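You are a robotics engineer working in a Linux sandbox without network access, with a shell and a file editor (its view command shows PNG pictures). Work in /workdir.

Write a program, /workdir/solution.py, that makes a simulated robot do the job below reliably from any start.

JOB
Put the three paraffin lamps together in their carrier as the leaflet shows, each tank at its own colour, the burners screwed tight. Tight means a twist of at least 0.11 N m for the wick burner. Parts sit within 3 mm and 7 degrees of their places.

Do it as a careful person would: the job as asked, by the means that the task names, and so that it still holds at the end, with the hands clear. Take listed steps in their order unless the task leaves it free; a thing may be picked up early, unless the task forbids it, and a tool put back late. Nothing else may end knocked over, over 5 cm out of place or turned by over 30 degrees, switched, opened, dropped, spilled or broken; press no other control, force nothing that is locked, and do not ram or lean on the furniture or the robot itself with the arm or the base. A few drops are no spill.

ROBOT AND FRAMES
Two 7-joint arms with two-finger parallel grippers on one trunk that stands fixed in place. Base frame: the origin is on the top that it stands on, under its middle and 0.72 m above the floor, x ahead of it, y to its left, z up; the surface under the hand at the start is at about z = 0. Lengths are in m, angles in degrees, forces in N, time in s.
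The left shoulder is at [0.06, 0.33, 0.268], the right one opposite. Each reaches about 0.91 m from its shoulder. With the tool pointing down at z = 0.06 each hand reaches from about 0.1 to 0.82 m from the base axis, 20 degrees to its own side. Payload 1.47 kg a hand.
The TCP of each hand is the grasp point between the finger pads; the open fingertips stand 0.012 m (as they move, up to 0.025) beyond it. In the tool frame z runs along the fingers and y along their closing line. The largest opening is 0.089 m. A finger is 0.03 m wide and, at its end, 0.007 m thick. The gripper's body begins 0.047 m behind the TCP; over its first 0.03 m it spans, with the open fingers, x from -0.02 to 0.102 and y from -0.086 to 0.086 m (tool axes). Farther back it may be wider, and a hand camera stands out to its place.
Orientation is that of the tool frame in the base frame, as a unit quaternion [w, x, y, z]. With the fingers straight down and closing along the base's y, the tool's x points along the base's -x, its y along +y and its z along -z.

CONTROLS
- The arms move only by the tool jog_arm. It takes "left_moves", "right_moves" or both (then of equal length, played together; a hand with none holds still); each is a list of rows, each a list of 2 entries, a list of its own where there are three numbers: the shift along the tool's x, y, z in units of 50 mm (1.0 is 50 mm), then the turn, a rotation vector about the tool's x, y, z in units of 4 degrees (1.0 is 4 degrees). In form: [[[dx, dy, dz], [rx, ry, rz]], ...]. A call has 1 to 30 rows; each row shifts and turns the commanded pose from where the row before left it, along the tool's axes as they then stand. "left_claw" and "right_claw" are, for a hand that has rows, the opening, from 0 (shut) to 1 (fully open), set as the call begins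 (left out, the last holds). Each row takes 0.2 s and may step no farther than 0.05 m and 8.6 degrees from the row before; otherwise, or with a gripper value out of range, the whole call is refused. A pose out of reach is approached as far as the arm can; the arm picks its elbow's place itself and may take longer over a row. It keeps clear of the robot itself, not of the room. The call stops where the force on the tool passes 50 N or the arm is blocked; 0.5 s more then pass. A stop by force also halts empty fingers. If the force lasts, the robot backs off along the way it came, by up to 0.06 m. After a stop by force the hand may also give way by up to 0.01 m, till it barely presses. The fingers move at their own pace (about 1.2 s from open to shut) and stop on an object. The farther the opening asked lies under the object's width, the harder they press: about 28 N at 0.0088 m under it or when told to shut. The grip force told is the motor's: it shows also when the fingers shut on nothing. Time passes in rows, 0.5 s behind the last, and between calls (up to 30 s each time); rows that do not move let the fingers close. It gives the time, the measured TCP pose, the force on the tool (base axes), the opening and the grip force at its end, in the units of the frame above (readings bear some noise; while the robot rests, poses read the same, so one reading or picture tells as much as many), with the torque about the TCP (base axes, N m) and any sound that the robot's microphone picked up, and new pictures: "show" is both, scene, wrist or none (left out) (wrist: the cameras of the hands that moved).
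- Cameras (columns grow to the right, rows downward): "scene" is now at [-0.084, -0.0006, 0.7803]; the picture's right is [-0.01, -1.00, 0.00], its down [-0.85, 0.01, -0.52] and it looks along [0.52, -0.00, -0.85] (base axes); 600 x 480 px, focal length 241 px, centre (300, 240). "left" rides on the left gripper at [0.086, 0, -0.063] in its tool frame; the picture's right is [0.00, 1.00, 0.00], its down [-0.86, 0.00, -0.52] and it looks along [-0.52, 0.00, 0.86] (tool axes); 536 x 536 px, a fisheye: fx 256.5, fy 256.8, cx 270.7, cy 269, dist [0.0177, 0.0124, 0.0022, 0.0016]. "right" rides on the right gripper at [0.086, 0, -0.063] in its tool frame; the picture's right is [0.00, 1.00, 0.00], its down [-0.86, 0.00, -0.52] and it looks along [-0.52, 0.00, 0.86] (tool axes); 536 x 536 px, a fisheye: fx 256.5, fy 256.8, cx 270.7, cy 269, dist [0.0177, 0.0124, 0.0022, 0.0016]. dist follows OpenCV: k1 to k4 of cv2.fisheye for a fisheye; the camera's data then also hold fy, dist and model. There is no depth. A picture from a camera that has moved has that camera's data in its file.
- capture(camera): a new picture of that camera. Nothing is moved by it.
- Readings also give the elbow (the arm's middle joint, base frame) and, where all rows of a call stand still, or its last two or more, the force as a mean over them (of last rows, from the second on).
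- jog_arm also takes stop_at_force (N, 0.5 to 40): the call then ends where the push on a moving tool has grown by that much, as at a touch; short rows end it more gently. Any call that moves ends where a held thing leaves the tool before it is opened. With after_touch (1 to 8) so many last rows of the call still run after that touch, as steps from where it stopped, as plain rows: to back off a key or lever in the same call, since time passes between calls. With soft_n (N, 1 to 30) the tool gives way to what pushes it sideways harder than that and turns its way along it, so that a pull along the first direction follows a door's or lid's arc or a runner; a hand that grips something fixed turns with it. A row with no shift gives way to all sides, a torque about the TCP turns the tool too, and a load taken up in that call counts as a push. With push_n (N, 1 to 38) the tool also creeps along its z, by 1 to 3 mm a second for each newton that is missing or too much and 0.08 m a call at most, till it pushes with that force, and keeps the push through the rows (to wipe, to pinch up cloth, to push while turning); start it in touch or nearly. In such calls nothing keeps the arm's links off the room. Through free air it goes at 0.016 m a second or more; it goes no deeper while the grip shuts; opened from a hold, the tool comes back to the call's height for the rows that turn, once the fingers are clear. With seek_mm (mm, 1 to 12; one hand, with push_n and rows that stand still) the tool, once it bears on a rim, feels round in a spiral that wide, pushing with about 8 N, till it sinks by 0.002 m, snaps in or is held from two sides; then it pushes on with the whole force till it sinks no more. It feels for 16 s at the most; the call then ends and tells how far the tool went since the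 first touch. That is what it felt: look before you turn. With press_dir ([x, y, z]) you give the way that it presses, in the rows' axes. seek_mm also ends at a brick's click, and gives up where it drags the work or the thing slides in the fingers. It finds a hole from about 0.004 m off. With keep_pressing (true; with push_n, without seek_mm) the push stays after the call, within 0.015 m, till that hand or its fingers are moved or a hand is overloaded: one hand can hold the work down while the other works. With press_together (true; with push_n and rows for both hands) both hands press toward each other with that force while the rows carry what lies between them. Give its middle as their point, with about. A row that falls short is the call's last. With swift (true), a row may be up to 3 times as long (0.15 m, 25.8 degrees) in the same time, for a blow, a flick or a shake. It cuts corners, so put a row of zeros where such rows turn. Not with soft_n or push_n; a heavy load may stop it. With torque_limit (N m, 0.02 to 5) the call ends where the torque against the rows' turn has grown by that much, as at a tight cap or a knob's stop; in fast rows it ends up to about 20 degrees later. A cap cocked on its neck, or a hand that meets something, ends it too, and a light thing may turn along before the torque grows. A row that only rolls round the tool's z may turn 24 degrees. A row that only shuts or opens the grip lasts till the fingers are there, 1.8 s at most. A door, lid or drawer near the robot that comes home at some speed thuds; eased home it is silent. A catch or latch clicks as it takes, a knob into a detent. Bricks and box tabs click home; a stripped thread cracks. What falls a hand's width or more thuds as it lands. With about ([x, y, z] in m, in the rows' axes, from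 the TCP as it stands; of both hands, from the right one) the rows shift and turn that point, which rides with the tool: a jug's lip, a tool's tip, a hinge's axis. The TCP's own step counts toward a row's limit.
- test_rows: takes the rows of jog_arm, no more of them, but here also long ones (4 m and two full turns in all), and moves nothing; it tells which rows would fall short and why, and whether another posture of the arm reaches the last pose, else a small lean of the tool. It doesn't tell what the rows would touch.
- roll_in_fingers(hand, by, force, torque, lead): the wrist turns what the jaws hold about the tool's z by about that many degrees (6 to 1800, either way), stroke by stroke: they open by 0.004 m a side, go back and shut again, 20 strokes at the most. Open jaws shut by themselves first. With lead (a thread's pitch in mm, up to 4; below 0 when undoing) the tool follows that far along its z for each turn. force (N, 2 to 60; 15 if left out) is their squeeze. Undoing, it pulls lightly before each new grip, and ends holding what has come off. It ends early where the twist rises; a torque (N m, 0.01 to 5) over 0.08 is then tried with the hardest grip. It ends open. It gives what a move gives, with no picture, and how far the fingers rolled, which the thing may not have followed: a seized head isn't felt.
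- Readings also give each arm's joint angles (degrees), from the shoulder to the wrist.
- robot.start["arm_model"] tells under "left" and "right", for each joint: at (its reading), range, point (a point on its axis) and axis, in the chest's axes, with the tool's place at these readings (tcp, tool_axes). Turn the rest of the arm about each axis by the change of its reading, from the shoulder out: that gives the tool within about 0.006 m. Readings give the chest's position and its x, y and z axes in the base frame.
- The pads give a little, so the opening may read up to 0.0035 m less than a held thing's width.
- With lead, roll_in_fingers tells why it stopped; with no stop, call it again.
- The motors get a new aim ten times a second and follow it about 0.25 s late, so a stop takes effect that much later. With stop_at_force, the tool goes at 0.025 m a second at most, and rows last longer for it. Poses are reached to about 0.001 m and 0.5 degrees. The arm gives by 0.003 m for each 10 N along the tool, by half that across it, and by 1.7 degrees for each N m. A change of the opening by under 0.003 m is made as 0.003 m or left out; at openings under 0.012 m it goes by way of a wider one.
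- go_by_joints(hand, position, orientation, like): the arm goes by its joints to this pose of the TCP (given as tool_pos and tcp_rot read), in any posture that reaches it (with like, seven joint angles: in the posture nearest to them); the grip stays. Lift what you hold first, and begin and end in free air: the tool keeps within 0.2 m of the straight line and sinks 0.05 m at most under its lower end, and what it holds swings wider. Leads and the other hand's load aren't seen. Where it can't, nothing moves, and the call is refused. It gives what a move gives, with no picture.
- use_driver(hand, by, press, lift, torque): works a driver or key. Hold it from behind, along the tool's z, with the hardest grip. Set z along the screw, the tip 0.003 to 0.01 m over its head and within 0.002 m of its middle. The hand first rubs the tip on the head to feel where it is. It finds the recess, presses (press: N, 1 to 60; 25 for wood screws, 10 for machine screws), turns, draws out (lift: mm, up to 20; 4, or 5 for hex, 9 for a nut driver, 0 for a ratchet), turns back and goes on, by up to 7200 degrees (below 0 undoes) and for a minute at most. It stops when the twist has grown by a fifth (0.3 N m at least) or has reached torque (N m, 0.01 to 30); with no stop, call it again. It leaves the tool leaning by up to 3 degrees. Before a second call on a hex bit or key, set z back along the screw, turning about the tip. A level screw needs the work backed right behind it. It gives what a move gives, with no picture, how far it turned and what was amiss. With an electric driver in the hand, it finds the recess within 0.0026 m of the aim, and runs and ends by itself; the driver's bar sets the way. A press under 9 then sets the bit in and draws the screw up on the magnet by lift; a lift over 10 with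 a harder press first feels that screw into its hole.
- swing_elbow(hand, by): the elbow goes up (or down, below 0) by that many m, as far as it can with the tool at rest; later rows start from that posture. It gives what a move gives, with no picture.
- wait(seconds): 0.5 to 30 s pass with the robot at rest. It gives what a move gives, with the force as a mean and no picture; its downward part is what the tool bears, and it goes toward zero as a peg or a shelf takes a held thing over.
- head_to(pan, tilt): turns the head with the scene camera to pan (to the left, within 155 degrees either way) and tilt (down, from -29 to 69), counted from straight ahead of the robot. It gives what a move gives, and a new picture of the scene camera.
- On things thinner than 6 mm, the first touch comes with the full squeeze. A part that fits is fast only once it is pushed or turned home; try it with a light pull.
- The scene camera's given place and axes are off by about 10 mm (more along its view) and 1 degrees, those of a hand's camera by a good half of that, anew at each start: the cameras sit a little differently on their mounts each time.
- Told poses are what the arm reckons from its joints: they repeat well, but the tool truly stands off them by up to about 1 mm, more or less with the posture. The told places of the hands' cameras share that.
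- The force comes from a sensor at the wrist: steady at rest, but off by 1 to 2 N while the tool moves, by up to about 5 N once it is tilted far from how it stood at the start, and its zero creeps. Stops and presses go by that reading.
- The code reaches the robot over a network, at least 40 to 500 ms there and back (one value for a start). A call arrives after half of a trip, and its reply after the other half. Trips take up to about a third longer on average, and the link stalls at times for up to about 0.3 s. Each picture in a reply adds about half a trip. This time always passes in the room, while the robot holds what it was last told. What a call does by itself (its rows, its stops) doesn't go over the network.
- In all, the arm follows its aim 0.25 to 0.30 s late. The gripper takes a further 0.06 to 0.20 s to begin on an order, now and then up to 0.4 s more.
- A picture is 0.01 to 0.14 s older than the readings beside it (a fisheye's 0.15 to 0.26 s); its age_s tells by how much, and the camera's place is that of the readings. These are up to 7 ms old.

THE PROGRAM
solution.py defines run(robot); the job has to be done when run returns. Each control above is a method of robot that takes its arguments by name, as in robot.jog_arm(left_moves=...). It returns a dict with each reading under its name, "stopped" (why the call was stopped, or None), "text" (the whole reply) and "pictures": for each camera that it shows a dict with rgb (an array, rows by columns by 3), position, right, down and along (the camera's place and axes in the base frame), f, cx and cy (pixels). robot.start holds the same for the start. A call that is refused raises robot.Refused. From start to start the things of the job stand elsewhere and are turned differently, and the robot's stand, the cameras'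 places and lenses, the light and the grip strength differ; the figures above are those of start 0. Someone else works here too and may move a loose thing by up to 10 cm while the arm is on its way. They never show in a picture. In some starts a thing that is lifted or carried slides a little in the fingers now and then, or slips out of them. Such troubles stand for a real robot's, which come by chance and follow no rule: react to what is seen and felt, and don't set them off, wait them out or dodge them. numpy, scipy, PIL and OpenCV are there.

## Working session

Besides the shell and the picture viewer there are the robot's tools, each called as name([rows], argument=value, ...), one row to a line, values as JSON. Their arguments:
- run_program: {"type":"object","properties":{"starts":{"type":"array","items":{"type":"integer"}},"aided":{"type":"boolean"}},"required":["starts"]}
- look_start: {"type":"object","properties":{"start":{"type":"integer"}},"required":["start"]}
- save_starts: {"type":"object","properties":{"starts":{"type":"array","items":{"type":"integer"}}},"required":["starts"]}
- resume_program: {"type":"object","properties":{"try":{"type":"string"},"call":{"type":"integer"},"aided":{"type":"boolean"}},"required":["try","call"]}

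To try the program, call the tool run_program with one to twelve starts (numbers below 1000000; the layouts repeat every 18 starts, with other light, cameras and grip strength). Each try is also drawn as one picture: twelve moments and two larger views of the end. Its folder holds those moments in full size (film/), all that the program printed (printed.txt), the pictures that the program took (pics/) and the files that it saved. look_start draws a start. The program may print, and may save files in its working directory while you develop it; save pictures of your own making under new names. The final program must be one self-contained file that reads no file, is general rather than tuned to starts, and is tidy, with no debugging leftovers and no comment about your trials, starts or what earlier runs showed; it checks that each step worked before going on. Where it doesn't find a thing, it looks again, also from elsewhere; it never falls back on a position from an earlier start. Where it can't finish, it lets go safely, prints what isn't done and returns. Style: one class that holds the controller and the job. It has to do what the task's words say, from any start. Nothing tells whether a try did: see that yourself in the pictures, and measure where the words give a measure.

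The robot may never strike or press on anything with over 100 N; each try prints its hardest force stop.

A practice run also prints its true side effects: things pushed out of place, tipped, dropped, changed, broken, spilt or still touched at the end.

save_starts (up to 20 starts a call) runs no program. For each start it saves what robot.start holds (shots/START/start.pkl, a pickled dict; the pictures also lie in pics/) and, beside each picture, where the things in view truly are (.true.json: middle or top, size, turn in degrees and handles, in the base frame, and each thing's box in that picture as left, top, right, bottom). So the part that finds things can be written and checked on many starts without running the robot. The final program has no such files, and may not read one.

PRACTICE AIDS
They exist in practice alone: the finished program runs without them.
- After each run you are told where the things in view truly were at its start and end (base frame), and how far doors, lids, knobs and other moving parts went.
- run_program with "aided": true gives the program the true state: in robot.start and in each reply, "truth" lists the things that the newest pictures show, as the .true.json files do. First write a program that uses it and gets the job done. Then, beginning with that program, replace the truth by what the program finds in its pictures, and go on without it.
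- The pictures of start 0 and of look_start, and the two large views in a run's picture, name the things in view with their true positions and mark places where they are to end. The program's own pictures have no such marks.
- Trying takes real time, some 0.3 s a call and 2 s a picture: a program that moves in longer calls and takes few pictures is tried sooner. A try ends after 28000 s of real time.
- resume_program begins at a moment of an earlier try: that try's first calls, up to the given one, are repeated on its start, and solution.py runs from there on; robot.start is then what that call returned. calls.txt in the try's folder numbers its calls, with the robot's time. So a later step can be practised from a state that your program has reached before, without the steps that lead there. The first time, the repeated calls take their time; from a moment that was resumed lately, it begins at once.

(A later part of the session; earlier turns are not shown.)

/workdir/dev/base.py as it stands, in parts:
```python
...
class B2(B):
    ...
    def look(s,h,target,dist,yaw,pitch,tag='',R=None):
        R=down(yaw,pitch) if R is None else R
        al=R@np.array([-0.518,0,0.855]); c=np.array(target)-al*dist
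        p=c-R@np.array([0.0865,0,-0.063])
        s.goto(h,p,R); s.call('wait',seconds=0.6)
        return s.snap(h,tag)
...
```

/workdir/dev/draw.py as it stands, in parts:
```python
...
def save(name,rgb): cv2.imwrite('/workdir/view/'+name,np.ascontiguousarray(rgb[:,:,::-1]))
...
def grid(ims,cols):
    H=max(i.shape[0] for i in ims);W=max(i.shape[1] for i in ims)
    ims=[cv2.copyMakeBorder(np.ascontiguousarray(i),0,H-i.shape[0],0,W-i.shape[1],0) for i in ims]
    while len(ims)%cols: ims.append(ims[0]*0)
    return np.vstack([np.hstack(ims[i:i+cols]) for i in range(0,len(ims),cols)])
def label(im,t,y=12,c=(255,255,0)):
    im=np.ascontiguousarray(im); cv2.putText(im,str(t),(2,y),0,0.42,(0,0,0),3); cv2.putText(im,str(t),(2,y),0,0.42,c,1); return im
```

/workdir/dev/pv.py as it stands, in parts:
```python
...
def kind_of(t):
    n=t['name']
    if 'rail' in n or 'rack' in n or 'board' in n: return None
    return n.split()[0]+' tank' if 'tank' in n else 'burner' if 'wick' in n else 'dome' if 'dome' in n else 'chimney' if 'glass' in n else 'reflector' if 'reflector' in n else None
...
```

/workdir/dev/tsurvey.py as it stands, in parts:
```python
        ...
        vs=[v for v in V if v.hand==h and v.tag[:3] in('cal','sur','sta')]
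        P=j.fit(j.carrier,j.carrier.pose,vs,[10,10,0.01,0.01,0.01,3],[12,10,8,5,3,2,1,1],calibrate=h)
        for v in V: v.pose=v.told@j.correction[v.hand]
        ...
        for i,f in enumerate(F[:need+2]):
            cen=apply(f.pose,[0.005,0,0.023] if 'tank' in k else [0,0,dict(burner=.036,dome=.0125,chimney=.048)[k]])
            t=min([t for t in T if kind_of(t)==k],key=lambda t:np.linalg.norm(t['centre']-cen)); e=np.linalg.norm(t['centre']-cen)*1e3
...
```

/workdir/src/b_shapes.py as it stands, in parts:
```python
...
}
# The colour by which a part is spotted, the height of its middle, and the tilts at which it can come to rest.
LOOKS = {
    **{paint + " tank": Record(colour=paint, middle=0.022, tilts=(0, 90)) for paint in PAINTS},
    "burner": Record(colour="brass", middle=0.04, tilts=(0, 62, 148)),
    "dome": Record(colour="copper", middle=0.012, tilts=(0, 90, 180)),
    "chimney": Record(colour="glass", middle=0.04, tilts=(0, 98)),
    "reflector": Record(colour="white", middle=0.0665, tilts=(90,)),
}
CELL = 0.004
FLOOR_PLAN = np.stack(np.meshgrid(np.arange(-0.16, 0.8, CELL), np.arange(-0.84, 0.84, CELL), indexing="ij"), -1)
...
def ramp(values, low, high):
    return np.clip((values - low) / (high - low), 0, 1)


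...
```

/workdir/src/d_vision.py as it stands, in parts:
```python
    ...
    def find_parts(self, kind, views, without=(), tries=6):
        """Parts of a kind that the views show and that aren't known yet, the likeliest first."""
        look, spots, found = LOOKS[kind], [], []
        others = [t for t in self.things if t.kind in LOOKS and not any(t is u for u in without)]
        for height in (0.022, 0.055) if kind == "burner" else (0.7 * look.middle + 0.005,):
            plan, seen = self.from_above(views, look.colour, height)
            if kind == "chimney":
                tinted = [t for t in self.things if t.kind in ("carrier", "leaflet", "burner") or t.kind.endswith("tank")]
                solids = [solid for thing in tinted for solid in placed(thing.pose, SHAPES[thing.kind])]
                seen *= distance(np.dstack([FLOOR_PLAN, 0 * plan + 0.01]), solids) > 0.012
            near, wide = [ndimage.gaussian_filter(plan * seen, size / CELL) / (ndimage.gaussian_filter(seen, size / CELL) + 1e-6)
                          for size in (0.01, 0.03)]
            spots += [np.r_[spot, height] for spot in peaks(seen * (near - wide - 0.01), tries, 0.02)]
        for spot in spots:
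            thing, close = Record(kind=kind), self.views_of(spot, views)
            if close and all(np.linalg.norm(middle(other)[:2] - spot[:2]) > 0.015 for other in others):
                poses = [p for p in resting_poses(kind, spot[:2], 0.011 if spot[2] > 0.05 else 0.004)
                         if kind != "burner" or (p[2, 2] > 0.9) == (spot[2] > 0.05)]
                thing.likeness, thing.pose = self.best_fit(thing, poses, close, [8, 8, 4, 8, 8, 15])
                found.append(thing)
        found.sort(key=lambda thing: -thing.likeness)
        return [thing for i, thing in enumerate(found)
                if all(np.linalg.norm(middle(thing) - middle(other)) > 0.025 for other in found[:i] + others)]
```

View /workdir/view/a.png

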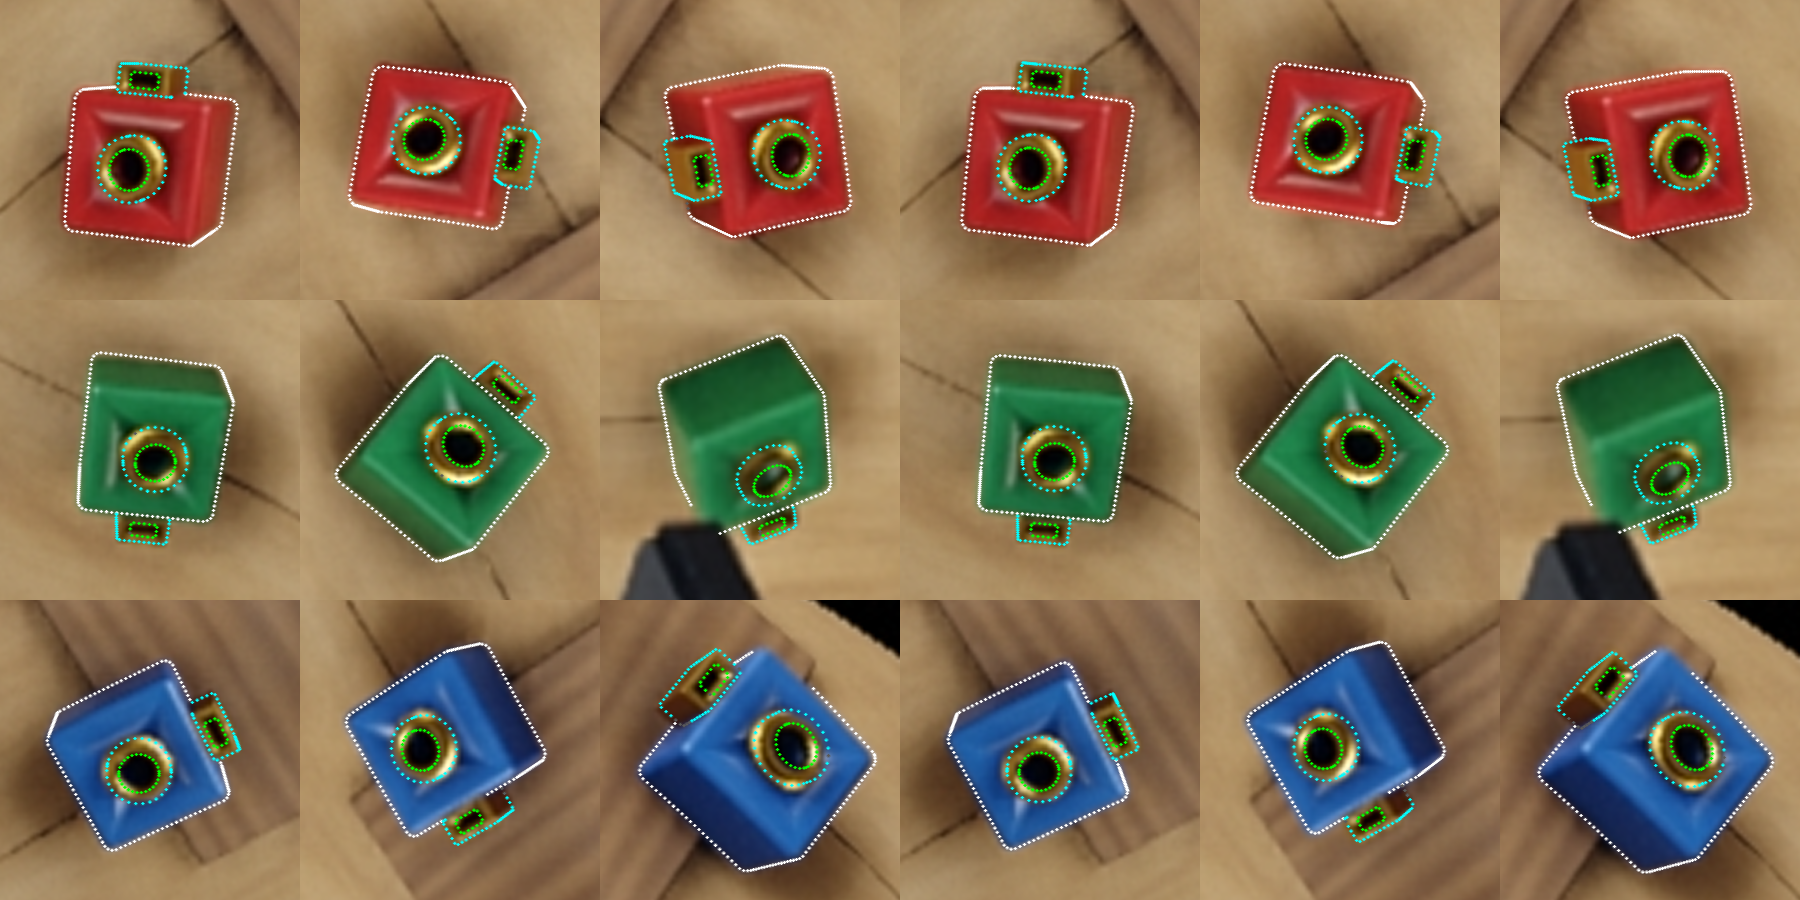

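```bash
cd /workdir; python - <<'EOF'
s=open('src/b_shapes.py').read()
s=s.replace("Record(colour=paint, middle=0.022,","Record(colour=paint, size=0.022, middle=0.022,").replace('"brass", middle','"brass", size=0.013, middle').replace('"copper", middle','"copper", size=0.009, middle').replace('"glass", middle','"glass", size=0.012, middle').replace('"white", middle','"white", size=0.018, middle')
s=s.replace("# The colour by which a part is spotted, the height","# The colour and blob size by which a part is spotted, the height")
open('src/b_shapes.py','w').write(s)
s=open('src/d_vision.py').read()
s=s.replace("for size in (0.01, 0.03)]","for size in (look.size, 2.5 * look.size)]")
s=s.replace("            spots += [np.r_[spot, height]","            self.dbg = (plan, seen, near - wide)\n            spots += [np.r_[spot, height]")
open('src/d_vision.py','w').write(s)
s=open('dev/tsurvey.py').read()
s=s.replace("[12,10,8,5,3,2,1,1]","[30,20,12,8,5,3,2,1,1]").replace("burner=.036","burner=.03")
s+='''    plan,seen,dog=j.dbg; sh=lambda m,a,b:np.repeat((ramp(m,a,b)*255).astype(np.uint8)[...,None],3,2)
    A=[sh(plan*(seen>0.3),0.3,0.8),sh(dog*seen,0,0.08)]
    for t in T:
        if kind_of(t)=='chimney': cv2.circle(A[1],tuple(((np.array(t['centre'][:2])-FLOOR_PLAN[0,0])/CELL).astype(int)[::-1].tolist()),12,(255,0,0),1)
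    save(f'plan{n}.png',label(np.hstack(A)[::-1,::-1],n))
'''
open('dev/tsurvey.py','w').write(s)
EOF
cd dev; export OMP_NUM_THREADS=1 OPENBLAS_NUM_THREADS=1; python tsurvey.py 19 20 24 26 > /tmp/o1 2>&1 & python tsurvey.py 27 28 30 35 > /tmp/o2 2>&1; wait; cat /tmp/o1 /tmp/o2 | grep -v "rail\|rack\|leaflet\|dome.*e[0-4] .*e[0-4] .*e[0-4] " | cut -c1-130; python - <<'EOF'
from draw import *
save('a.png',grid([cv2.imread(f'/workdir/view/plan{n}.png')[:,:,::-1] for n in(19,20,24,26,27,28,30,35)],2))
EOF
```

```text
== 19 carrier [ 9.5 -2.3 -0.1] -0.2 0.7
  cal left [ 0.4  0.2  0.6  1.3 -2.2  1.3] [ 0.6 -0.2 -0. ] -0.18 0.87
  cal right [-0.1  0.3  0.4  1.7  0.7 -0.2] [ 0.9  1.8 -0. ] 0.12 0.84
   red tank  | 0.88 e2 t2/0 y-0 | 0.35 e463 t85/0 3.3
   green tank  | 0.83 e3 t9/11 y-1 | 0.19 e455 t95/11 4.9
   blue tank  | 0.84 e3 t1/0 y-0 | 0.39 e460 t91/0 6.5
   burner  | 0.65 e3 t2/0 | 0.58 e2 t72/74 | 0.49 e0 t64/62 | 0.20 e32 t30/74 | 0.13 e129 t30/0 8.4
   chimney  | 0.82 e2 t1/0 | 0.81 e2 t1/0 | 0.81 e1 t1/0 | 0.41 e307 t103/0 11.1
== 20 carrier [-6.8 -7.6  0. ] 0.3 0.7
  cal left [-0.1  0.2  0.4  1.2  0.4  1.4] [0.9 0.1 0. ] 0.04 0.86
  cal right [-0.   0.2  0.3  1.5 -0.2  0.2] [ 0.4 -0.2 -0. ] 0.01 0.89
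   red tank  | 0.89 e2 t3/0 y-1 | 0.28 e408 t29/0 3.2
   green tank  | 0.80 e2 t2/0 y1 | 0.22 e532 t85/0 4.8
   blue tank  | 0.86 e4 t2/0 y-0 | 0.39 e526 t92/0 6.3
   burner  | 0.76 e2 t62/62 | 0.72 e3 t2/0 | 0.56 e2 t60/62 | 0.06 e137 t19/0 8.1
   chimney  | 0.78 e1 t1/0 | 0.68 e2 t1/0 | !!0.59 e273 t105/0 | 0.58 e481 t98/0 11.3
== 24 carrier [ -9.5 -10.7   0. ] 0.2 0.7
  cal left [ 0.   0.1  0.4  1.1 -0.8  2.5] [ 0.3 -0.   0. ] -0.07 0.86
  cal right [-0.1  0.2  0.2  1.6  0.5 -0. ] [0.8 0.6 0. ] 0.04 0.87
   red tank  | 0.89 e3 t2/0 y0 | 0.30 e318 t86/0 3.3
   green tank  | 0.82 e3 t9/11 y1 | 0.18 e464 t94/11 4.9
   blue tank  | 0.85 e1 t0/0 y0 | 0.39 e518 t95/0 6.5
   burner  | 0.78 e1 t65/62 | 0.73 e5 t1/0 | 0.64 e2 t3/0 | 0.21 e23 t10/62 | 0.08 e125 t6/62 8.1
   chimney  | 0.87 e2 t1/0 | 0.82 e1 t1/0 | !!0.68 e221 t100/0 | 0.43 e678 t102/0 11.1
== 26 carrier [11.2 -9.3 -0. ] 0.6 0.6
  cal left [ 0.   0.   0.2  0.4 -0.3  1. ] [ 0.5 -0.3  0. ] -0.05 0.89
  cal right [-0.1  0.2  0.5  1.4  0.4 -0.2] [ 0.8  0.3 -0. ] -0.01 0.86
   red tank  | 0.89 e2 t2/0 y0 | 0.25 e283 t29/0 3.2
   green tank  | 0.82 e4 t8/10 y1 | 0.21 e453 t92/10 4.9
   blue tank  | 0.88 e2 t1/0 y0 | 0.23 e521 t30/0 6.5
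   burner  | 0.70 e3 t2/0 | 0.59 e2 t67/62 | 0.55 e1 t64/62 | 0.14 e692 t69/62 | 0.13 e83 t10/62 8.3
   chimney  | !!0.57 e465 t104/0 | !!0.54 e447 t94/0 | !!0.51 e625 t109/0 10.9
== 27 carrier [ 3.6  0.3 -0.1] 0.8 0.7
  cal left [-0.   0.1  0.3  1.1 -0.1  1.5] [-0.1 -0.   0. ] -0.01 0.87
  cal right [ 0.1  0.3  0.4  1.9 -0.2 -0.3] [-1.2  0.6  0. ] 0.08 0.89
   red tank  | 0.87 e2 t2/0 y-0 | 0.59 e327 t105/0 3.4
   green tank  | 0.86 e2 t11/12 y1 | 0.17 e523 t85/12 5.1
   blue tank  | 0.84 e2 t1/0 y-1 | 0.30 e514 t84/0 6.7
   burner  | 0.74 e1 t63/62 | 0.69 e3 t1/0 | 0.65 e0 t73/75 | 0.28 e26 t9/62 | 0.21 e28 t44/75 8.6
   chimney  | 0.85 e1 t1/0 | 0.78 e2 t1/0 | !!0.53 e544 t86/0 | 0.50 e630 t97/0 | !!0.47 e4 t2/0 11.7
== 28 carrier [ 0.3  3.5 -0.1] -1.0 0.7
  cal left [-0.6 -0.3  0.4 -0.1  1.9  2. ] [ 0.1  0.1 -0. ] 0.06 0.84
  cal right [-0.3  0.5  0.4  2.4  1.   0.1] [-0.8  1.  -0. ] 0.25 0.83
   red tank  | 0.84 e6 t2/0 y0 | 0.27 e327 t28/0 3.3
   green tank  | 0.80 e5 t5/0 y0 | 0.33 e440 t85/0 4.9
   blue tank  | 0.75 e1 t10/11 y0 | 0.28 e547 t26/11 6.5
   burner  | 0.71 e7 t59/62 | 0.65 e2 t4/0 | 0.53 e3 t79/83 | 0.17 e131 t39/0 8.4
   chimney  | 0.81 e2 t1/0 | 0.76 e1 t1/0 | 0.74 e3 t1/0 | 0.58 e180 t99/0 | 0.53 e579 t104/0 11.4
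== 30 carrier [-3.1  3.2  0.1] -0.4 0.6
  cal left [ 0.1  0.   0.4  0.6 -1.   2.3] [ 0.3 -0.4  0. ] -0.15 0.82
  cal right [ 0.2  0.3  0.4  1.8 -0.8 -0.7] [ 1.3 -0.5  0. ] -0.04 0.89
   red tank  | 0.81 e2 t2/0 y-0 | 0.33 e297 t86/0 3.3
   green tank  | 0.80 e4 t6/10 y-0 | 0.15 e456 t86/10 4.9
   blue tank  | 0.74 e2 t0/0 y0 | 0.28 e488 t85/0 6.6
   burner  | 0.71 e2 t62/62 | 0.40 e3 t70/62 | 0.38 e3 t63/62 | 0.21 e26 t10/62 | 0.18 e40 t38/62 8.7
   chimney  | 0.84 e2 t1/0 | 0.74 e6 t3/0 | 0.67 e1 t0/0 | 0.64 e682 t107/0 | 0.52 e203 t113/0 11.9
== 35 carrier [0.8 8.8 0.1] 0.5 0.7
  cal left [ 0.3 -0.   0.3 -0.2 -1.8  1.3] [ 0.5 -0.1 -0. ] -0.18 0.86
  cal right [-0.   0.1  0.7  1.8 -0.1 -0.4] [ 0.7  0.7 -0. ] 0.13 0.83
   red tank  | 0.78 e1 t15/16 y0 | 0.34 e373 t87/16 3.4
   green tank  | 0.85 e5 t6/8 y-1 | 0.18 e447 t93/8 5.0
   blue tank  | 0.77 e2 t8/8 y-1 | 0.36 e554 t95/8 6.7
   burner  | 0.67 e1 t4/0 | 0.66 e3 t60/62 | 0.66 e4 t2/0 | 0.24 e101 t20/62 8.9
   dome  | 0.74 e3 t4/0 | 0.72 e5 t6/0 | 0.66 e4 t6/0 | 0.44 e86 t3/0 9.8
   chimney  | 0.92 e2 t100/98 | 0.82 e3 t1/0 | 0.59 e2 t1/0 | 0.49 e440 t106/0 11.9
```

View /workdir/view/a.png

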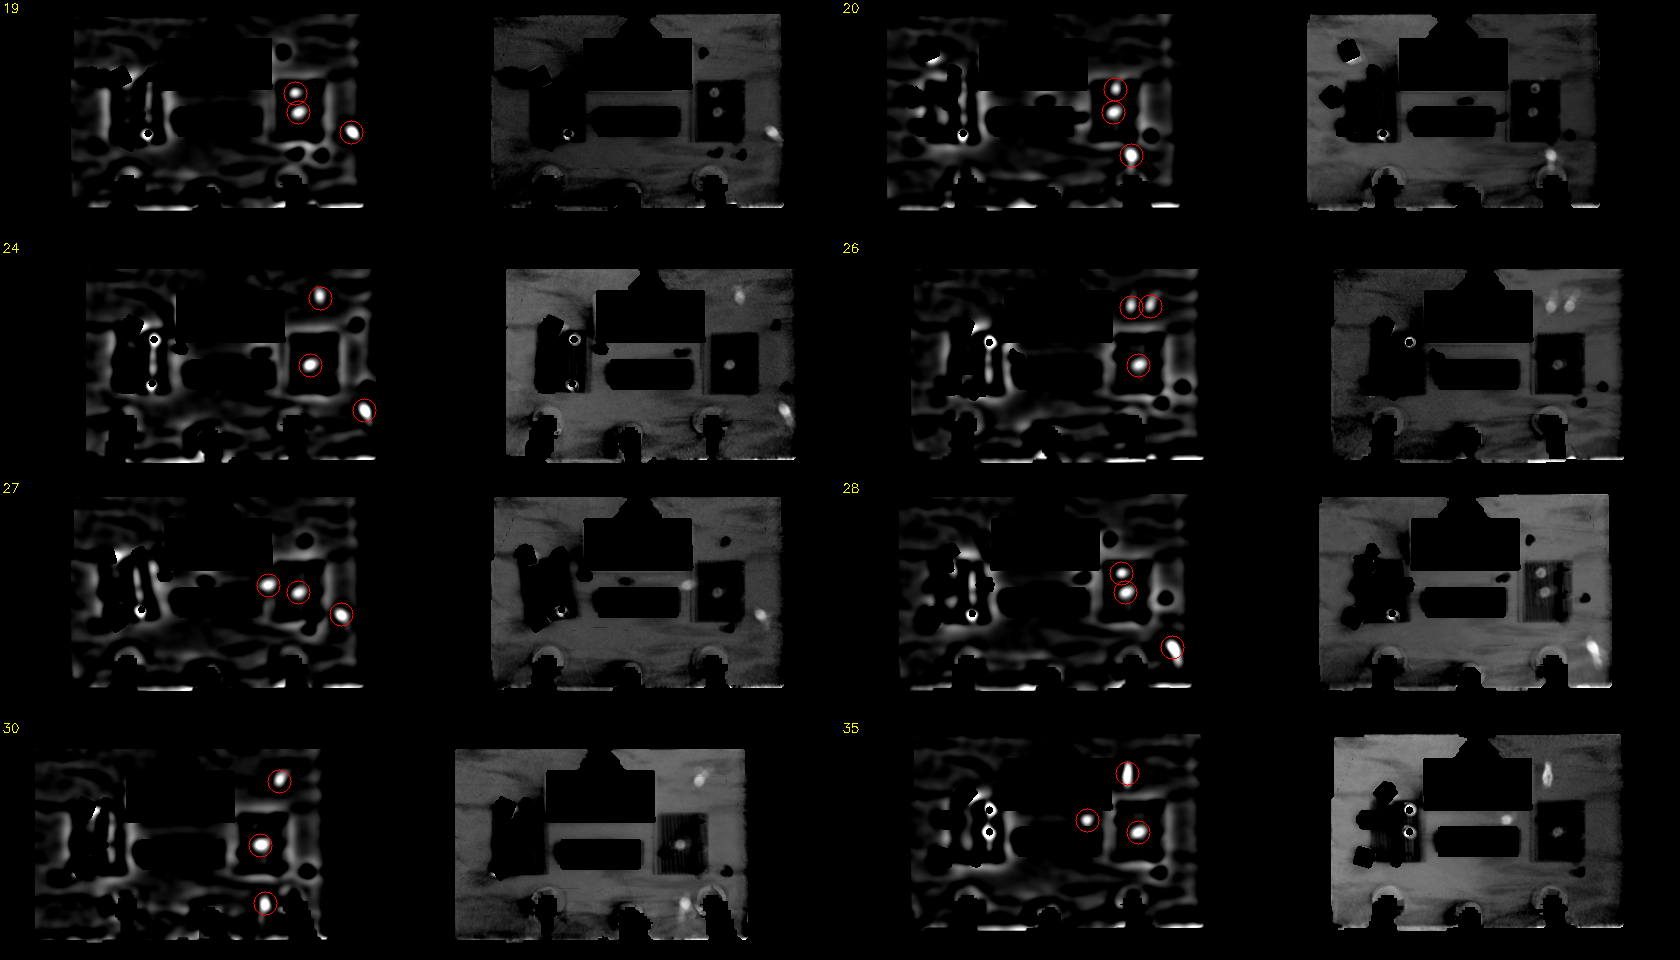

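```bash
cd /workdir; ls; ls src dev runs; wc -l src/*.py; cat src/a_head.py
```

```text
dev
pics
runs
shots
solution.py
src
start0
view
dev:
__pycache__
ba.py
base.py
cal.pkl
cal0.py
calall.py
carve1.py
colours.py
crops.py
data.py
draw.py
ex1.py
ex2.py
ex3.py
ex4.py
ex5.py
g1.py
g2.py
g3.py
g4.py
geo.py
kin.py
m1.py
m2.py
m3.py
m4.py
mock.py
p1.py
p2.py
p3.py
pv.py
shapefit.py
sheet.py
t_carve.py
t_collect.py
t_log.py
t_probe.py
truth.py
tsurvey.py
v.py

runs:
002_start1
003_start0
004_start0
005_start0
006_start0
007_start0
008_start0
009_start21
009_start33
010_start21
011_start19
011_start20
011_start21
011_start23
011_start24
011_start26
011_start27
011_start28
011_start30
011_start31
011_start33
011_start35
012_start0

src:
a_head.py
b_shapes.py
c_motion.py
d_vision.py
  136 src/a_head.py
  191 src/b_shapes.py
  278 src/c_motion.py
  188 src/d_vision.py
  793 total
"""Assemble three paraffin lamps in their carrier with two arms and their wrist cameras.

Poses are 4 x 4 matrices in the base frame, lengths are in metres and angles in radians unless
a name says otherwise. A part's frame has its origin in the middle of its foot and z along its axis.
"""
import functools
import itertools
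import math
from types import SimpleNamespace as Record

import cv2
import numpy as np
from scipy import ndimage
from scipy.sparse.csgraph import dijkstra
from scipy.spatial import ConvexHull, cKDTree
from scipy.spatial.transform import Rotation

HANDS = ("left", "right")
OTHER = {"left": "right", "right": "left"}
FULL_OPENING = 0.089
PARKED = np.radians([90, -8, -88, 68, 0, 110])
UP = np.array([0.0, 0.0, 1.0])
DOWNWARD = np.diag([-1.0, 1.0, -1.0, 1.0])
CAMERA_MOUNT = np.array([[0, -0.8556, -0.5176, 0.0864], [1, 0, 0, 0], [0, -0.5176, 0.8556, -0.0632], [0, 0, 0, 1]])


def shift(x=0.0, y=0.0, z=0.0):
    pose = np.eye(4)
    pose[:3, 3] = x, y, z
    return pose


def turn(axis, degrees):
    pose = np.eye(4)
    pose[:3, :3] = Rotation.from_euler(axis, degrees, degrees=True).as_matrix()
    return pose


def nudge(step):
    """The pose made of a shift and a rotation vector."""
    pose = shift(*step[:3])
    pose[:3, :3] = Rotation.from_rotvec(step[3:6]).as_matrix()
    return pose


def invert(pose):
    return np.linalg.inv(pose)


def apply(pose, points):
    return np.asarray(points) @ pose[:3, :3].T + pose[:3, 3]


def unit(vectors):
    return vectors / np.maximum(np.linalg.norm(vectors, axis=-1, keepdims=True), 1e-12)


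def angle(a, b):
    """Degrees between two directions."""
    return np.degrees(np.arccos(np.clip(np.sum(unit(a) * unit(b), -1), -1, 1)))


def heading(vector):
    return math.degrees(math.atan2(vector[1], vector[0]))


def blend(start, end, share):
    """The pose part way along the straight line and the shortest turn between two poses."""
    pose = start @ nudge(np.r_[0, 0, 0, share * Rotation.from_matrix(start[:3, :3].T @ end[:3, :3]).as_rotvec()])
    pose[:3, 3] += share * (end[:3, 3] - start[:3, 3])
    return pose


def box(x, y, z, colour=None, bevel=0.0):
    """A box between the given limits."""
    low, high = np.array([x, y, z], float).T
    half = (high - low) / 2
    corners = [signs * (half - bevel * cut) for signs in itertools.product((-1, 1), repeat=3) for cut in 1 - np.eye(3)]
    return Record(pose=shift(*(low + high) / 2), half=half, round=False, colour=colour, corners=np.array(corners))


def rod(profile, colour=None):
    """A body turned about the z axis from pairs of radius and height."""
    radii, heights = np.array(profile, float).T
    middle, around = (heights[0] + heights[-1]) / 2, np.linspace(0, 2 * np.pi, 28, endpoint=False)
    corners = [(1.004 * r * math.cos(a), 1.004 * r * math.sin(a), z - middle) for r, z in profile for a in around]
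    return Record(pose=shift(z=middle), half=np.array([radii.max(), radii.max(), heights[-1] - middle]), round=True,
                  colour=colour, corners=np.array(corners))


def tube(radius, z0, z1, colour=None):
    return rod([(radius, z0), (radius, z1)], colour)


def placed(pose, solids):
    return [Record(**{**vars(solid), "pose": pose @ solid.pose}) for solid in solids]


def distance(points, solids, limit=0.1):
    """Signed distance from points to the nearest solid, not told beyond the limit."""
    flat = points.reshape(-1, 3)
    best = np.full(len(flat), float(limit))
    low, high = flat.min(0), flat.max(0)
    for solid in solids:
        axes, middle = solid.pose[:3, :3], solid.pose[:3, 3]
        reach = np.abs(axes) @ solid.half + limit
        if np.any(middle - reach > high) or np.any(middle + reach < low):
            continue
        near = np.flatnonzero(np.abs(flat[:, 2] - middle[2]) < reach[2])
        local = np.abs((flat[near] - middle) @ axes)
        if solid.round:
            local[:, 0], local[:, 1] = np.hypot(local[:, 0], local[:, 1]), -1.0
        local -= solid.half
        gap = np.linalg.norm(np.maximum(local, 0), axis=1) + np.minimum(local.max(1, initial=-1), 0)
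        best[near] = np.minimum(best[near], gap)
    return best.reshape(points.shape[:-1])


def fingertip(opening):
    """How far the fingertips stand beyond the TCP at this opening."""
    return math.sqrt(0.055 ** 2 - (0.035465 - (FULL_OPENING - opening) / 2) ** 2) - 0.030


def gripper_balls(opening):
    """Rows of x, y, z and radius that fill the gripper, in the tool frame."""
    tip, half, wide = fingertip(opening), opening / 2, 0.0563 + 0.356 * opening
    side = [(x, half + 0.0035, tip - z, 0.0035)
            for x in (-0.0125, -0.006, 0, 0.006, 0.0125) for z in (0.0035, 0.011, 0.019, 0.027, 0.035)]
    side += [(x, half + 0.0065, tip - z, 0.006) for x in (-0.004, 0.004) for z in (0.015, 0.025, 0.035)]
    side += [(0, y, z, 0.015) for y, z in np.linspace((half + 0.007, tip - 0.052), (wide - 0.014, -0.058), 3)]
    side += [(0.006, 0.028, z, 0.031) for z in (-0.076, -0.1, -0.125)]
    side += [(-0.032, 0.015, -0.1, 0.028), (0, 0.045, -0.16, 0.016)]
    middle = [(0.006, 0, -0.076, 0.029), (0, 0, -0.15, 0.047), (0.093, 0, -0.072, 0.022), (0.093, 0, -0.085, 0.022),
              (0.068, 0, -0.1, 0.012), (0.048, 0, -0.113, 0.012)]
    side = np.array(side)
    return np.vstack([side, side * [1, -1, 1, 1], middle])
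```

```bash
cd /workdir; cat src/b_shapes.py
```

```text
PAINTS = ("red", "green", "blue")
COLOURS = (*PAINTS, "brass", "copper", "black", "white", "board", "glass", "rim", None)
POCKETS = {"red": 0.096, "green": 0.0, "blue": -0.096}
SLOTS = (-0.088, 0.0, 0.088)
SHAPES = {
    **{paint + " tank": [
        box((-0.0267, 0.0267), (-0.0267, 0.0267), (0, 0.04), paint, 0.0023), tube(0.012, 0.04, 0.046, "brass"),
        tube(0.0075, 0.046, 0.0461, "black"), box((0.027, 0.0374), (-0.0098, 0.0098), (0.02, 0.04), "brass"),
        box((0.0292, 0.0348), (-0.0052, 0.0052), (0.04, 0.0401), "black")] for paint in PAINTS},
    "burner": [tube(0.0027, 0, 0.0203, "white"), tube(0.0065, 0.0203, 0.027, "brass"), tube(0.0119, 0.027, 0.035, "brass"),
               tube(0.0211, 0.035, 0.0464, "brass"), tube(0.004, 0.0464, 0.057, "brass"), tube(0.0031, 0.057, 0.06, "black")],
    "dome": [rod([(0.0131, 0), (0.0131, 0.0194), (0.0088, 0.0251)], "copper"), tube(0.0056, 0.0251, 0.0252, "black")],
    "reflector": [box((-0.0008, 0.0008), (-0.0049, 0.0049), (0, 0.042), "brass"),
                  *placed(shift(z=0.0665) @ turn("y", 90), [tube(0.0261, -0.0015, 0.0015), tube(0.0264, 0, 0.0001, "rim")])],
    "chimney": [rod([(0.0182, 0), (0.0187, 0.011)], "glass"),
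                rod([(0.0187, 0.011), (0.022, 0.025), (0.0228, 0.035), (0.0223, 0.041), (0.02, 0.051), (0.0156, 0.066)], "glass"),
                rod([(0.0156, 0.066), (0.0148, 0.096)], "glass"), tube(0.0136, 0.096, 0.0961, "rim")],
    "carrier": [box((-0.05, 0.05), (-0.15, 0.15), (0, 0.0283)),
                *[box((-0.03, 0.03), (y - 0.004, y + 0.004), (0.028, 0.052)) for y in (-0.141, 0.141)],
                *[box((-0.0484, -0.0372), (y - 0.029, y + 0.029), (0.0283, 0.0285), paint) for paint, y in POCKETS.items()]],
    "leaflet": [box((0, 0.195), (-0.21, 0.21), (0, 0.001), "white"),
                *placed(turn("y", 29), [box((0, 0.002), (-0.21, 0.21), (0, 0.305), "white"),
                                        box((0.002, 0.06), (-0.2, 0.2), (0.04, 0.26))])],
    "rack": [box((-0.128, 0.128), (-0.051, 0.153), (0, 0.008), "board"), box((-0.12, 0.12), (-0.02, 0.02), (0, 0.038)),
             *[solid for x in SLOTS for solid in placed(shift(x), [tube(0.007, 0.038, 0.0381, "black")])]],
    "rail": [box((-0.127, 0.127), (-0.029, 0.173), (0, 0.008), "board"), box((-0.121, 0.121), (-0.016, 0.016), (0, 0.025))],
    "room": [box((-2, 2), (-2, 2), (-1, 0)), box((-2, 2), (-1, -0.62), (0, 0.25)), box((-2, 2), (-1, -0.595), (0.222, 0.25)),
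             box((-2, 2), (-1, -0.635), (0, 0.6)), box((-2, 2), (-1, -0.665), (0, 2)),
             box((-2, -0.42), (-1, -0.5), (0, 2)), box((0.5, 2), (-1, -0.5), (0, 2))],
    "stand": [tube(0.055, 0, 0.1), box((-0.12, 0.088), (-0.04, 0.04), (0.08, 0.125)),
              box((-0.25, -0.04), (-0.08, 0.08), (0.68, 0.9)),
              *placed(shift(0.005, 0, 0.11) @ turn("y", -13), [tube(0.03, 0, 0.7)]),
              *[solid for y in (-0.33, 0.33) for solid in placed(shift(0.06, y), [
                  tube(0.066, 0, 0.012), tube(0.048, 0, 0.15), box((-0.11, 0), (-0.03, 0.03), (0, 0.06))])]],
}
# The colour and blob size by which a part is spotted, the height of its middle, and the tilts at which it can come to rest.
LOOKS = {
    **{paint + " tank": Record(colour=paint, size=0.022, middle=0.022, tilts=(0, 90)) for paint in PAINTS},
    "burner": Record(colour="brass", size=0.013, middle=0.04, tilts=(0, 62, 148)),
    "dome": Record(colour="copper", size=0.009, middle=0.012, tilts=(0, 90, 180)),
    "chimney": Record(colour="glass", size=0.012, middle=0.04, tilts=(0, 98)),
    "reflector": Record(colour="white", size=0.018, middle=0.0665, tilts=(90,)),
}
CELL = 0.004
FLOOR_PLAN = np.stack(np.meshgrid(np.arange(-0.16, 0.8, CELL), np.arange(-0.84, 0.84, CELL), indexing="ij"), -1)


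@functools.cache
def mesh(kind):
    """Face planes of a shape's convex pieces, and points along their edges with the two faces that meet there."""
    planes, starts, rows = [], [], []
    for solid in SHAPES[kind]:
        hull = ConvexHull(apply(solid.pose, solid.corners))
        faces, index = np.unique(hull.equations.round(7), axis=0, return_inverse=True)
        starts.append(len(planes))
        planes.extend(faces)
        spacing = max(0.002, solid.half.max() / 20)
        for face, (corners, neighbours) in enumerate(zip(hull.simplices, hull.neighbors)):
            for k, neighbour in enumerate(neighbours):
                if solid.colour and index[face] < index[neighbour]:
                    a, b = hull.points[np.delete(corners, k)]
                    count = max(round(np.linalg.norm(b - a) / spacing), int(solid.round))
                    rows += [(*(a + (b - a) * (i + 0.5) / count), *(b - a), *solid.pose[:3, 3], starts[-1] + index[face],
                              starts[-1] + index[neighbour], COLOURS.index(solid.colour)) for i in range(count)]
    rows, corners = np.reshape(rows, (-1, 12)), np.vstack([apply(s.pose, s.corners) for s in SHAPES[kind]])
    return Record(planes=np.array(planes), starts=starts, colours=np.array([COLOURS.index(s.colour) for s in SHAPES[kind]]),
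                  points=rows[:, :3], along=rows[:, 3:6], middles=rows[:, 6:9], faces=rows[:, 9:11].astype(int),
                  colour=rows[:, 11].astype(int), corners=corners, radius=np.linalg.norm(corners, axis=1).max())


def depths(kind, eye, rays):
    """How far rays from the eye run before they enter each piece of a shape, all in the shape's frame."""
    shape = mesh(kind)
    toward = rays @ shape.planes[:, :3].T + 1e-12
    reach = -(shape.planes[:, :3] @ eye + shape.planes[:, 3]) / toward
    enter = np.maximum.reduceat(np.where(toward < 0, reach, 0), shape.starts, 1)
    leave = np.minimum.reduceat(np.where(toward > 0, reach, np.inf), shape.starts, 1)
    return np.where(enter < leave, enter, np.inf)


def outline(kind, eye):
    """Points of a shape's colour borders as seen from the eye, with their outward directions and colours."""
    shape = mesh(kind)
    facing = (shape.planes[:, :3] @ eye + shape.planes[:, 3] > 0)[shape.faces]
    on = facing[:, 0] != facing[:, 1]
    points, colours = shape.points[on], shape.colour[on]
    outward = unit(np.cross(points - eye, shape.along[on]))
    outward *= np.sign(np.sum(outward * (points - shape.middles[on]), 1, keepdims=True))
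    beside = depths(kind, eye, unit(points + 0.0004 * outward - eye))
    nearest = beside.min(1)
    merged = np.isfinite(nearest) & (shape.colours[beside.argmin(1)] == colours)
    keep = ~merged & (nearest > np.linalg.norm(points - eye, axis=1) - 0.001)
    untinted = np.where(colours == COLOURS.index("glass"), 0.0027, 0)[:, None]
    return (points - untinted * outward)[keep], outward[keep], colours[keep]


def project(view, points):
    """Pixels at which a fisheye view shows these points."""
    local = (np.asarray(points) - view.pose[:3, 3]) @ view.pose[:3, :3]
    radius = np.hypot(local[..., 0], local[..., 1])
    off_axis = np.minimum(np.arctan2(radius, local[..., 2]), 1.6)
    bent = off_axis * np.polyval(view.lens, off_axis ** 2)
    return local[..., :2] * (bent / np.maximum(radius, 1e-12))[..., None] * view.focal + view.centre


def sample(image, pixels):
    """Interpolated values of an image at a two-dimensional array of pixels."""
    return cv2.remap(image, pixels.astype(np.float32), None, cv2.INTER_LINEAR) / np.float32(255)


def ramp(values, low, high):
    return np.clip((values - low) / (high - low), 0, 1)


def colour_maps(rgb):
    """How much each pixel looks like each of the COLOURS."""
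    soft = cv2.GaussianBlur(rgb.astype(np.float32), (0, 0), 0.7)
    red, green, blue = np.log(soft + 8).transpose(2, 0, 1)
    u, v, light = red - green, green - blue, soft.max(2)
    cool, hue = -u - 0.5 * v, cv2.GaussianBlur(ramp(0.5 * v - u, -0.2, 0.2), (0, 0), 1)
    maps = {
        "red": ramp(u - 1.4 * np.maximum(v, 0), 0.2, 0.6),
        "green": ramp(np.minimum(-u, 3 * v), 0, 0.35),
        "blue": ramp(-v - 0.3 * u, -0.04, 0.3),
        "brass": np.maximum(ramp(v - 0.3 * np.maximum(u - 0.3, 0), 0.34, 0.7),
                            ramp(v - u, 0.13, 0.3) * ramp(u, -0.08, 0) * ramp(light, 130, 190)),
        "copper": ramp(np.minimum(np.minimum(u - 0.1, 1.6 * v), u - 0.5 * v + 0.15), 0.2, 0.5),
        "black": ramp(light, 100, 30),
        "white": ramp(cool, -0.2, -0.05) * ramp(light, 40, 80),
        "board": 1 - hue,
        "glass": hue,
        "rim": ramp(cv2.morphologyEx(cool, cv2.MORPH_TOPHAT, np.ones((9, 9), np.uint8)), 0.02, 0.3) * ramp(light, 30, 60),
    }
    return np.array([255 * maps[colour] for colour in COLOURS[:-1]], np.uint8)


def find_borders(view, points, outward, colours, reach):
    """Look across each outline point, as far as the reach, for the border of its colour.

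    Gives the outward offsets in pixels, how clear each border is, and the metres that a pixel spans there.
    """
    pixel = np.linalg.norm(points - view.pose[:3, 3], axis=1) / view.focal[0]
    span = int(2 * max(reach / pixel.mean(), 1.5))
    steps = np.arange(-span - 8, span + 9) / 2
    at = project(view, points)
    across = at[:, None] + steps[:, None] * (project(view, points + outward * pixel[:, None]) - at)[:, None]
    height, width = view.rgb.shape[:2]
    level = sample(view.maps.reshape(-1, width), np.clip(across, 0, height - 1) + np.outer(colours, [0, height])[:, None])
    rgb = sample(view.rgb, across)
    sharp = np.linalg.norm(rgb[:, 6:-10] - rgb[:, 10:-6], axis=2)
    drop = np.maximum(level[:, 4:-12], level[:, 6:-10]) - np.minimum(level[:, 10:-6], level[:, 12:-4])
    clear = ramp(drop, 0, np.where(colours == COLOURS.index("board"), 0.12, 0.6)[:, None])
    response = clear * sharp / (sharp + 0.5)
    faint, line = colours == COLOURS.index("glass"), colours == COLOURS.index("rim")
    response[faint] = np.maximum(level[faint, :-16] - level[faint, 16:], 0)
    response[line] = level[line, 8:-8]
    clear[faint], clear[line] = ramp(response[faint], 0, 0.12), ramp(response[line], 0, 0.25)
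    steps, rows = steps[8:-8], np.arange(len(points))
    peak = (response * (1 - 2 * (steps / span) ** 2)).argmax(1)
    weights = np.maximum(response - 0.5 * response[rows, peak, None], 0) * (np.abs(steps - steps[peak, None]) < 2.1)
    return weights @ steps / (weights.sum(1) + 1e-9), clear[rows, peak], pixel


def peaks(score, count, apart):
    """The highest cells of a score over the floor plan, as rows of x and y."""
    tops = np.argwhere((score == ndimage.maximum_filter(score, int(2 * apart / CELL) + 1)) & (score > 0))
    return FLOOR_PLAN[tuple(tops[np.argsort(-score[tuple(tops.T)])[:count]].T)]


def patch_mean(plan, x, y, yaw):
    """For each cell of a plan, its mean over a rectangle that is given in a frame turned by the yaw."""
    size = int(1.5 * np.abs([x, y]).max() / CELL)
    cells = np.stack(np.meshgrid(*[np.arange(-size, size + 1) * CELL] * 2, indexing="ij"), -1) @ turn("z", yaw)[:2, :2]
    inside = np.all((cells >= [x[0], y[0]]) & (cells <= [x[1], y[1]]), 2)
    return cv2.filter2D(plan, -1, inside / inside.sum(), borderType=cv2.BORDER_CONSTANT)


def resting_poses(kind, spot, ground):
    """Ways in which a part may stand or lie with its middle over a spot."""
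    look, square = LOOKS[kind], kind.endswith("tank")
    for tilt in look.tilts:
        for yaw in range(0, 360, 30 if square or tilt % 180 else 360):
            for spin in (90, 180, 270) if square and tilt else (0,):
                pose = shift(*spot) @ turn("z", yaw) @ turn("y", tilt) @ turn("z", spin) @ shift(z=-look.middle)
                yield shift(z=ground - apply(pose, mesh(kind).corners)[:, 2].min()) @ pose


def middle(part):
    return apply(part.pose, UP * LOOKS[part.kind].middle)
```

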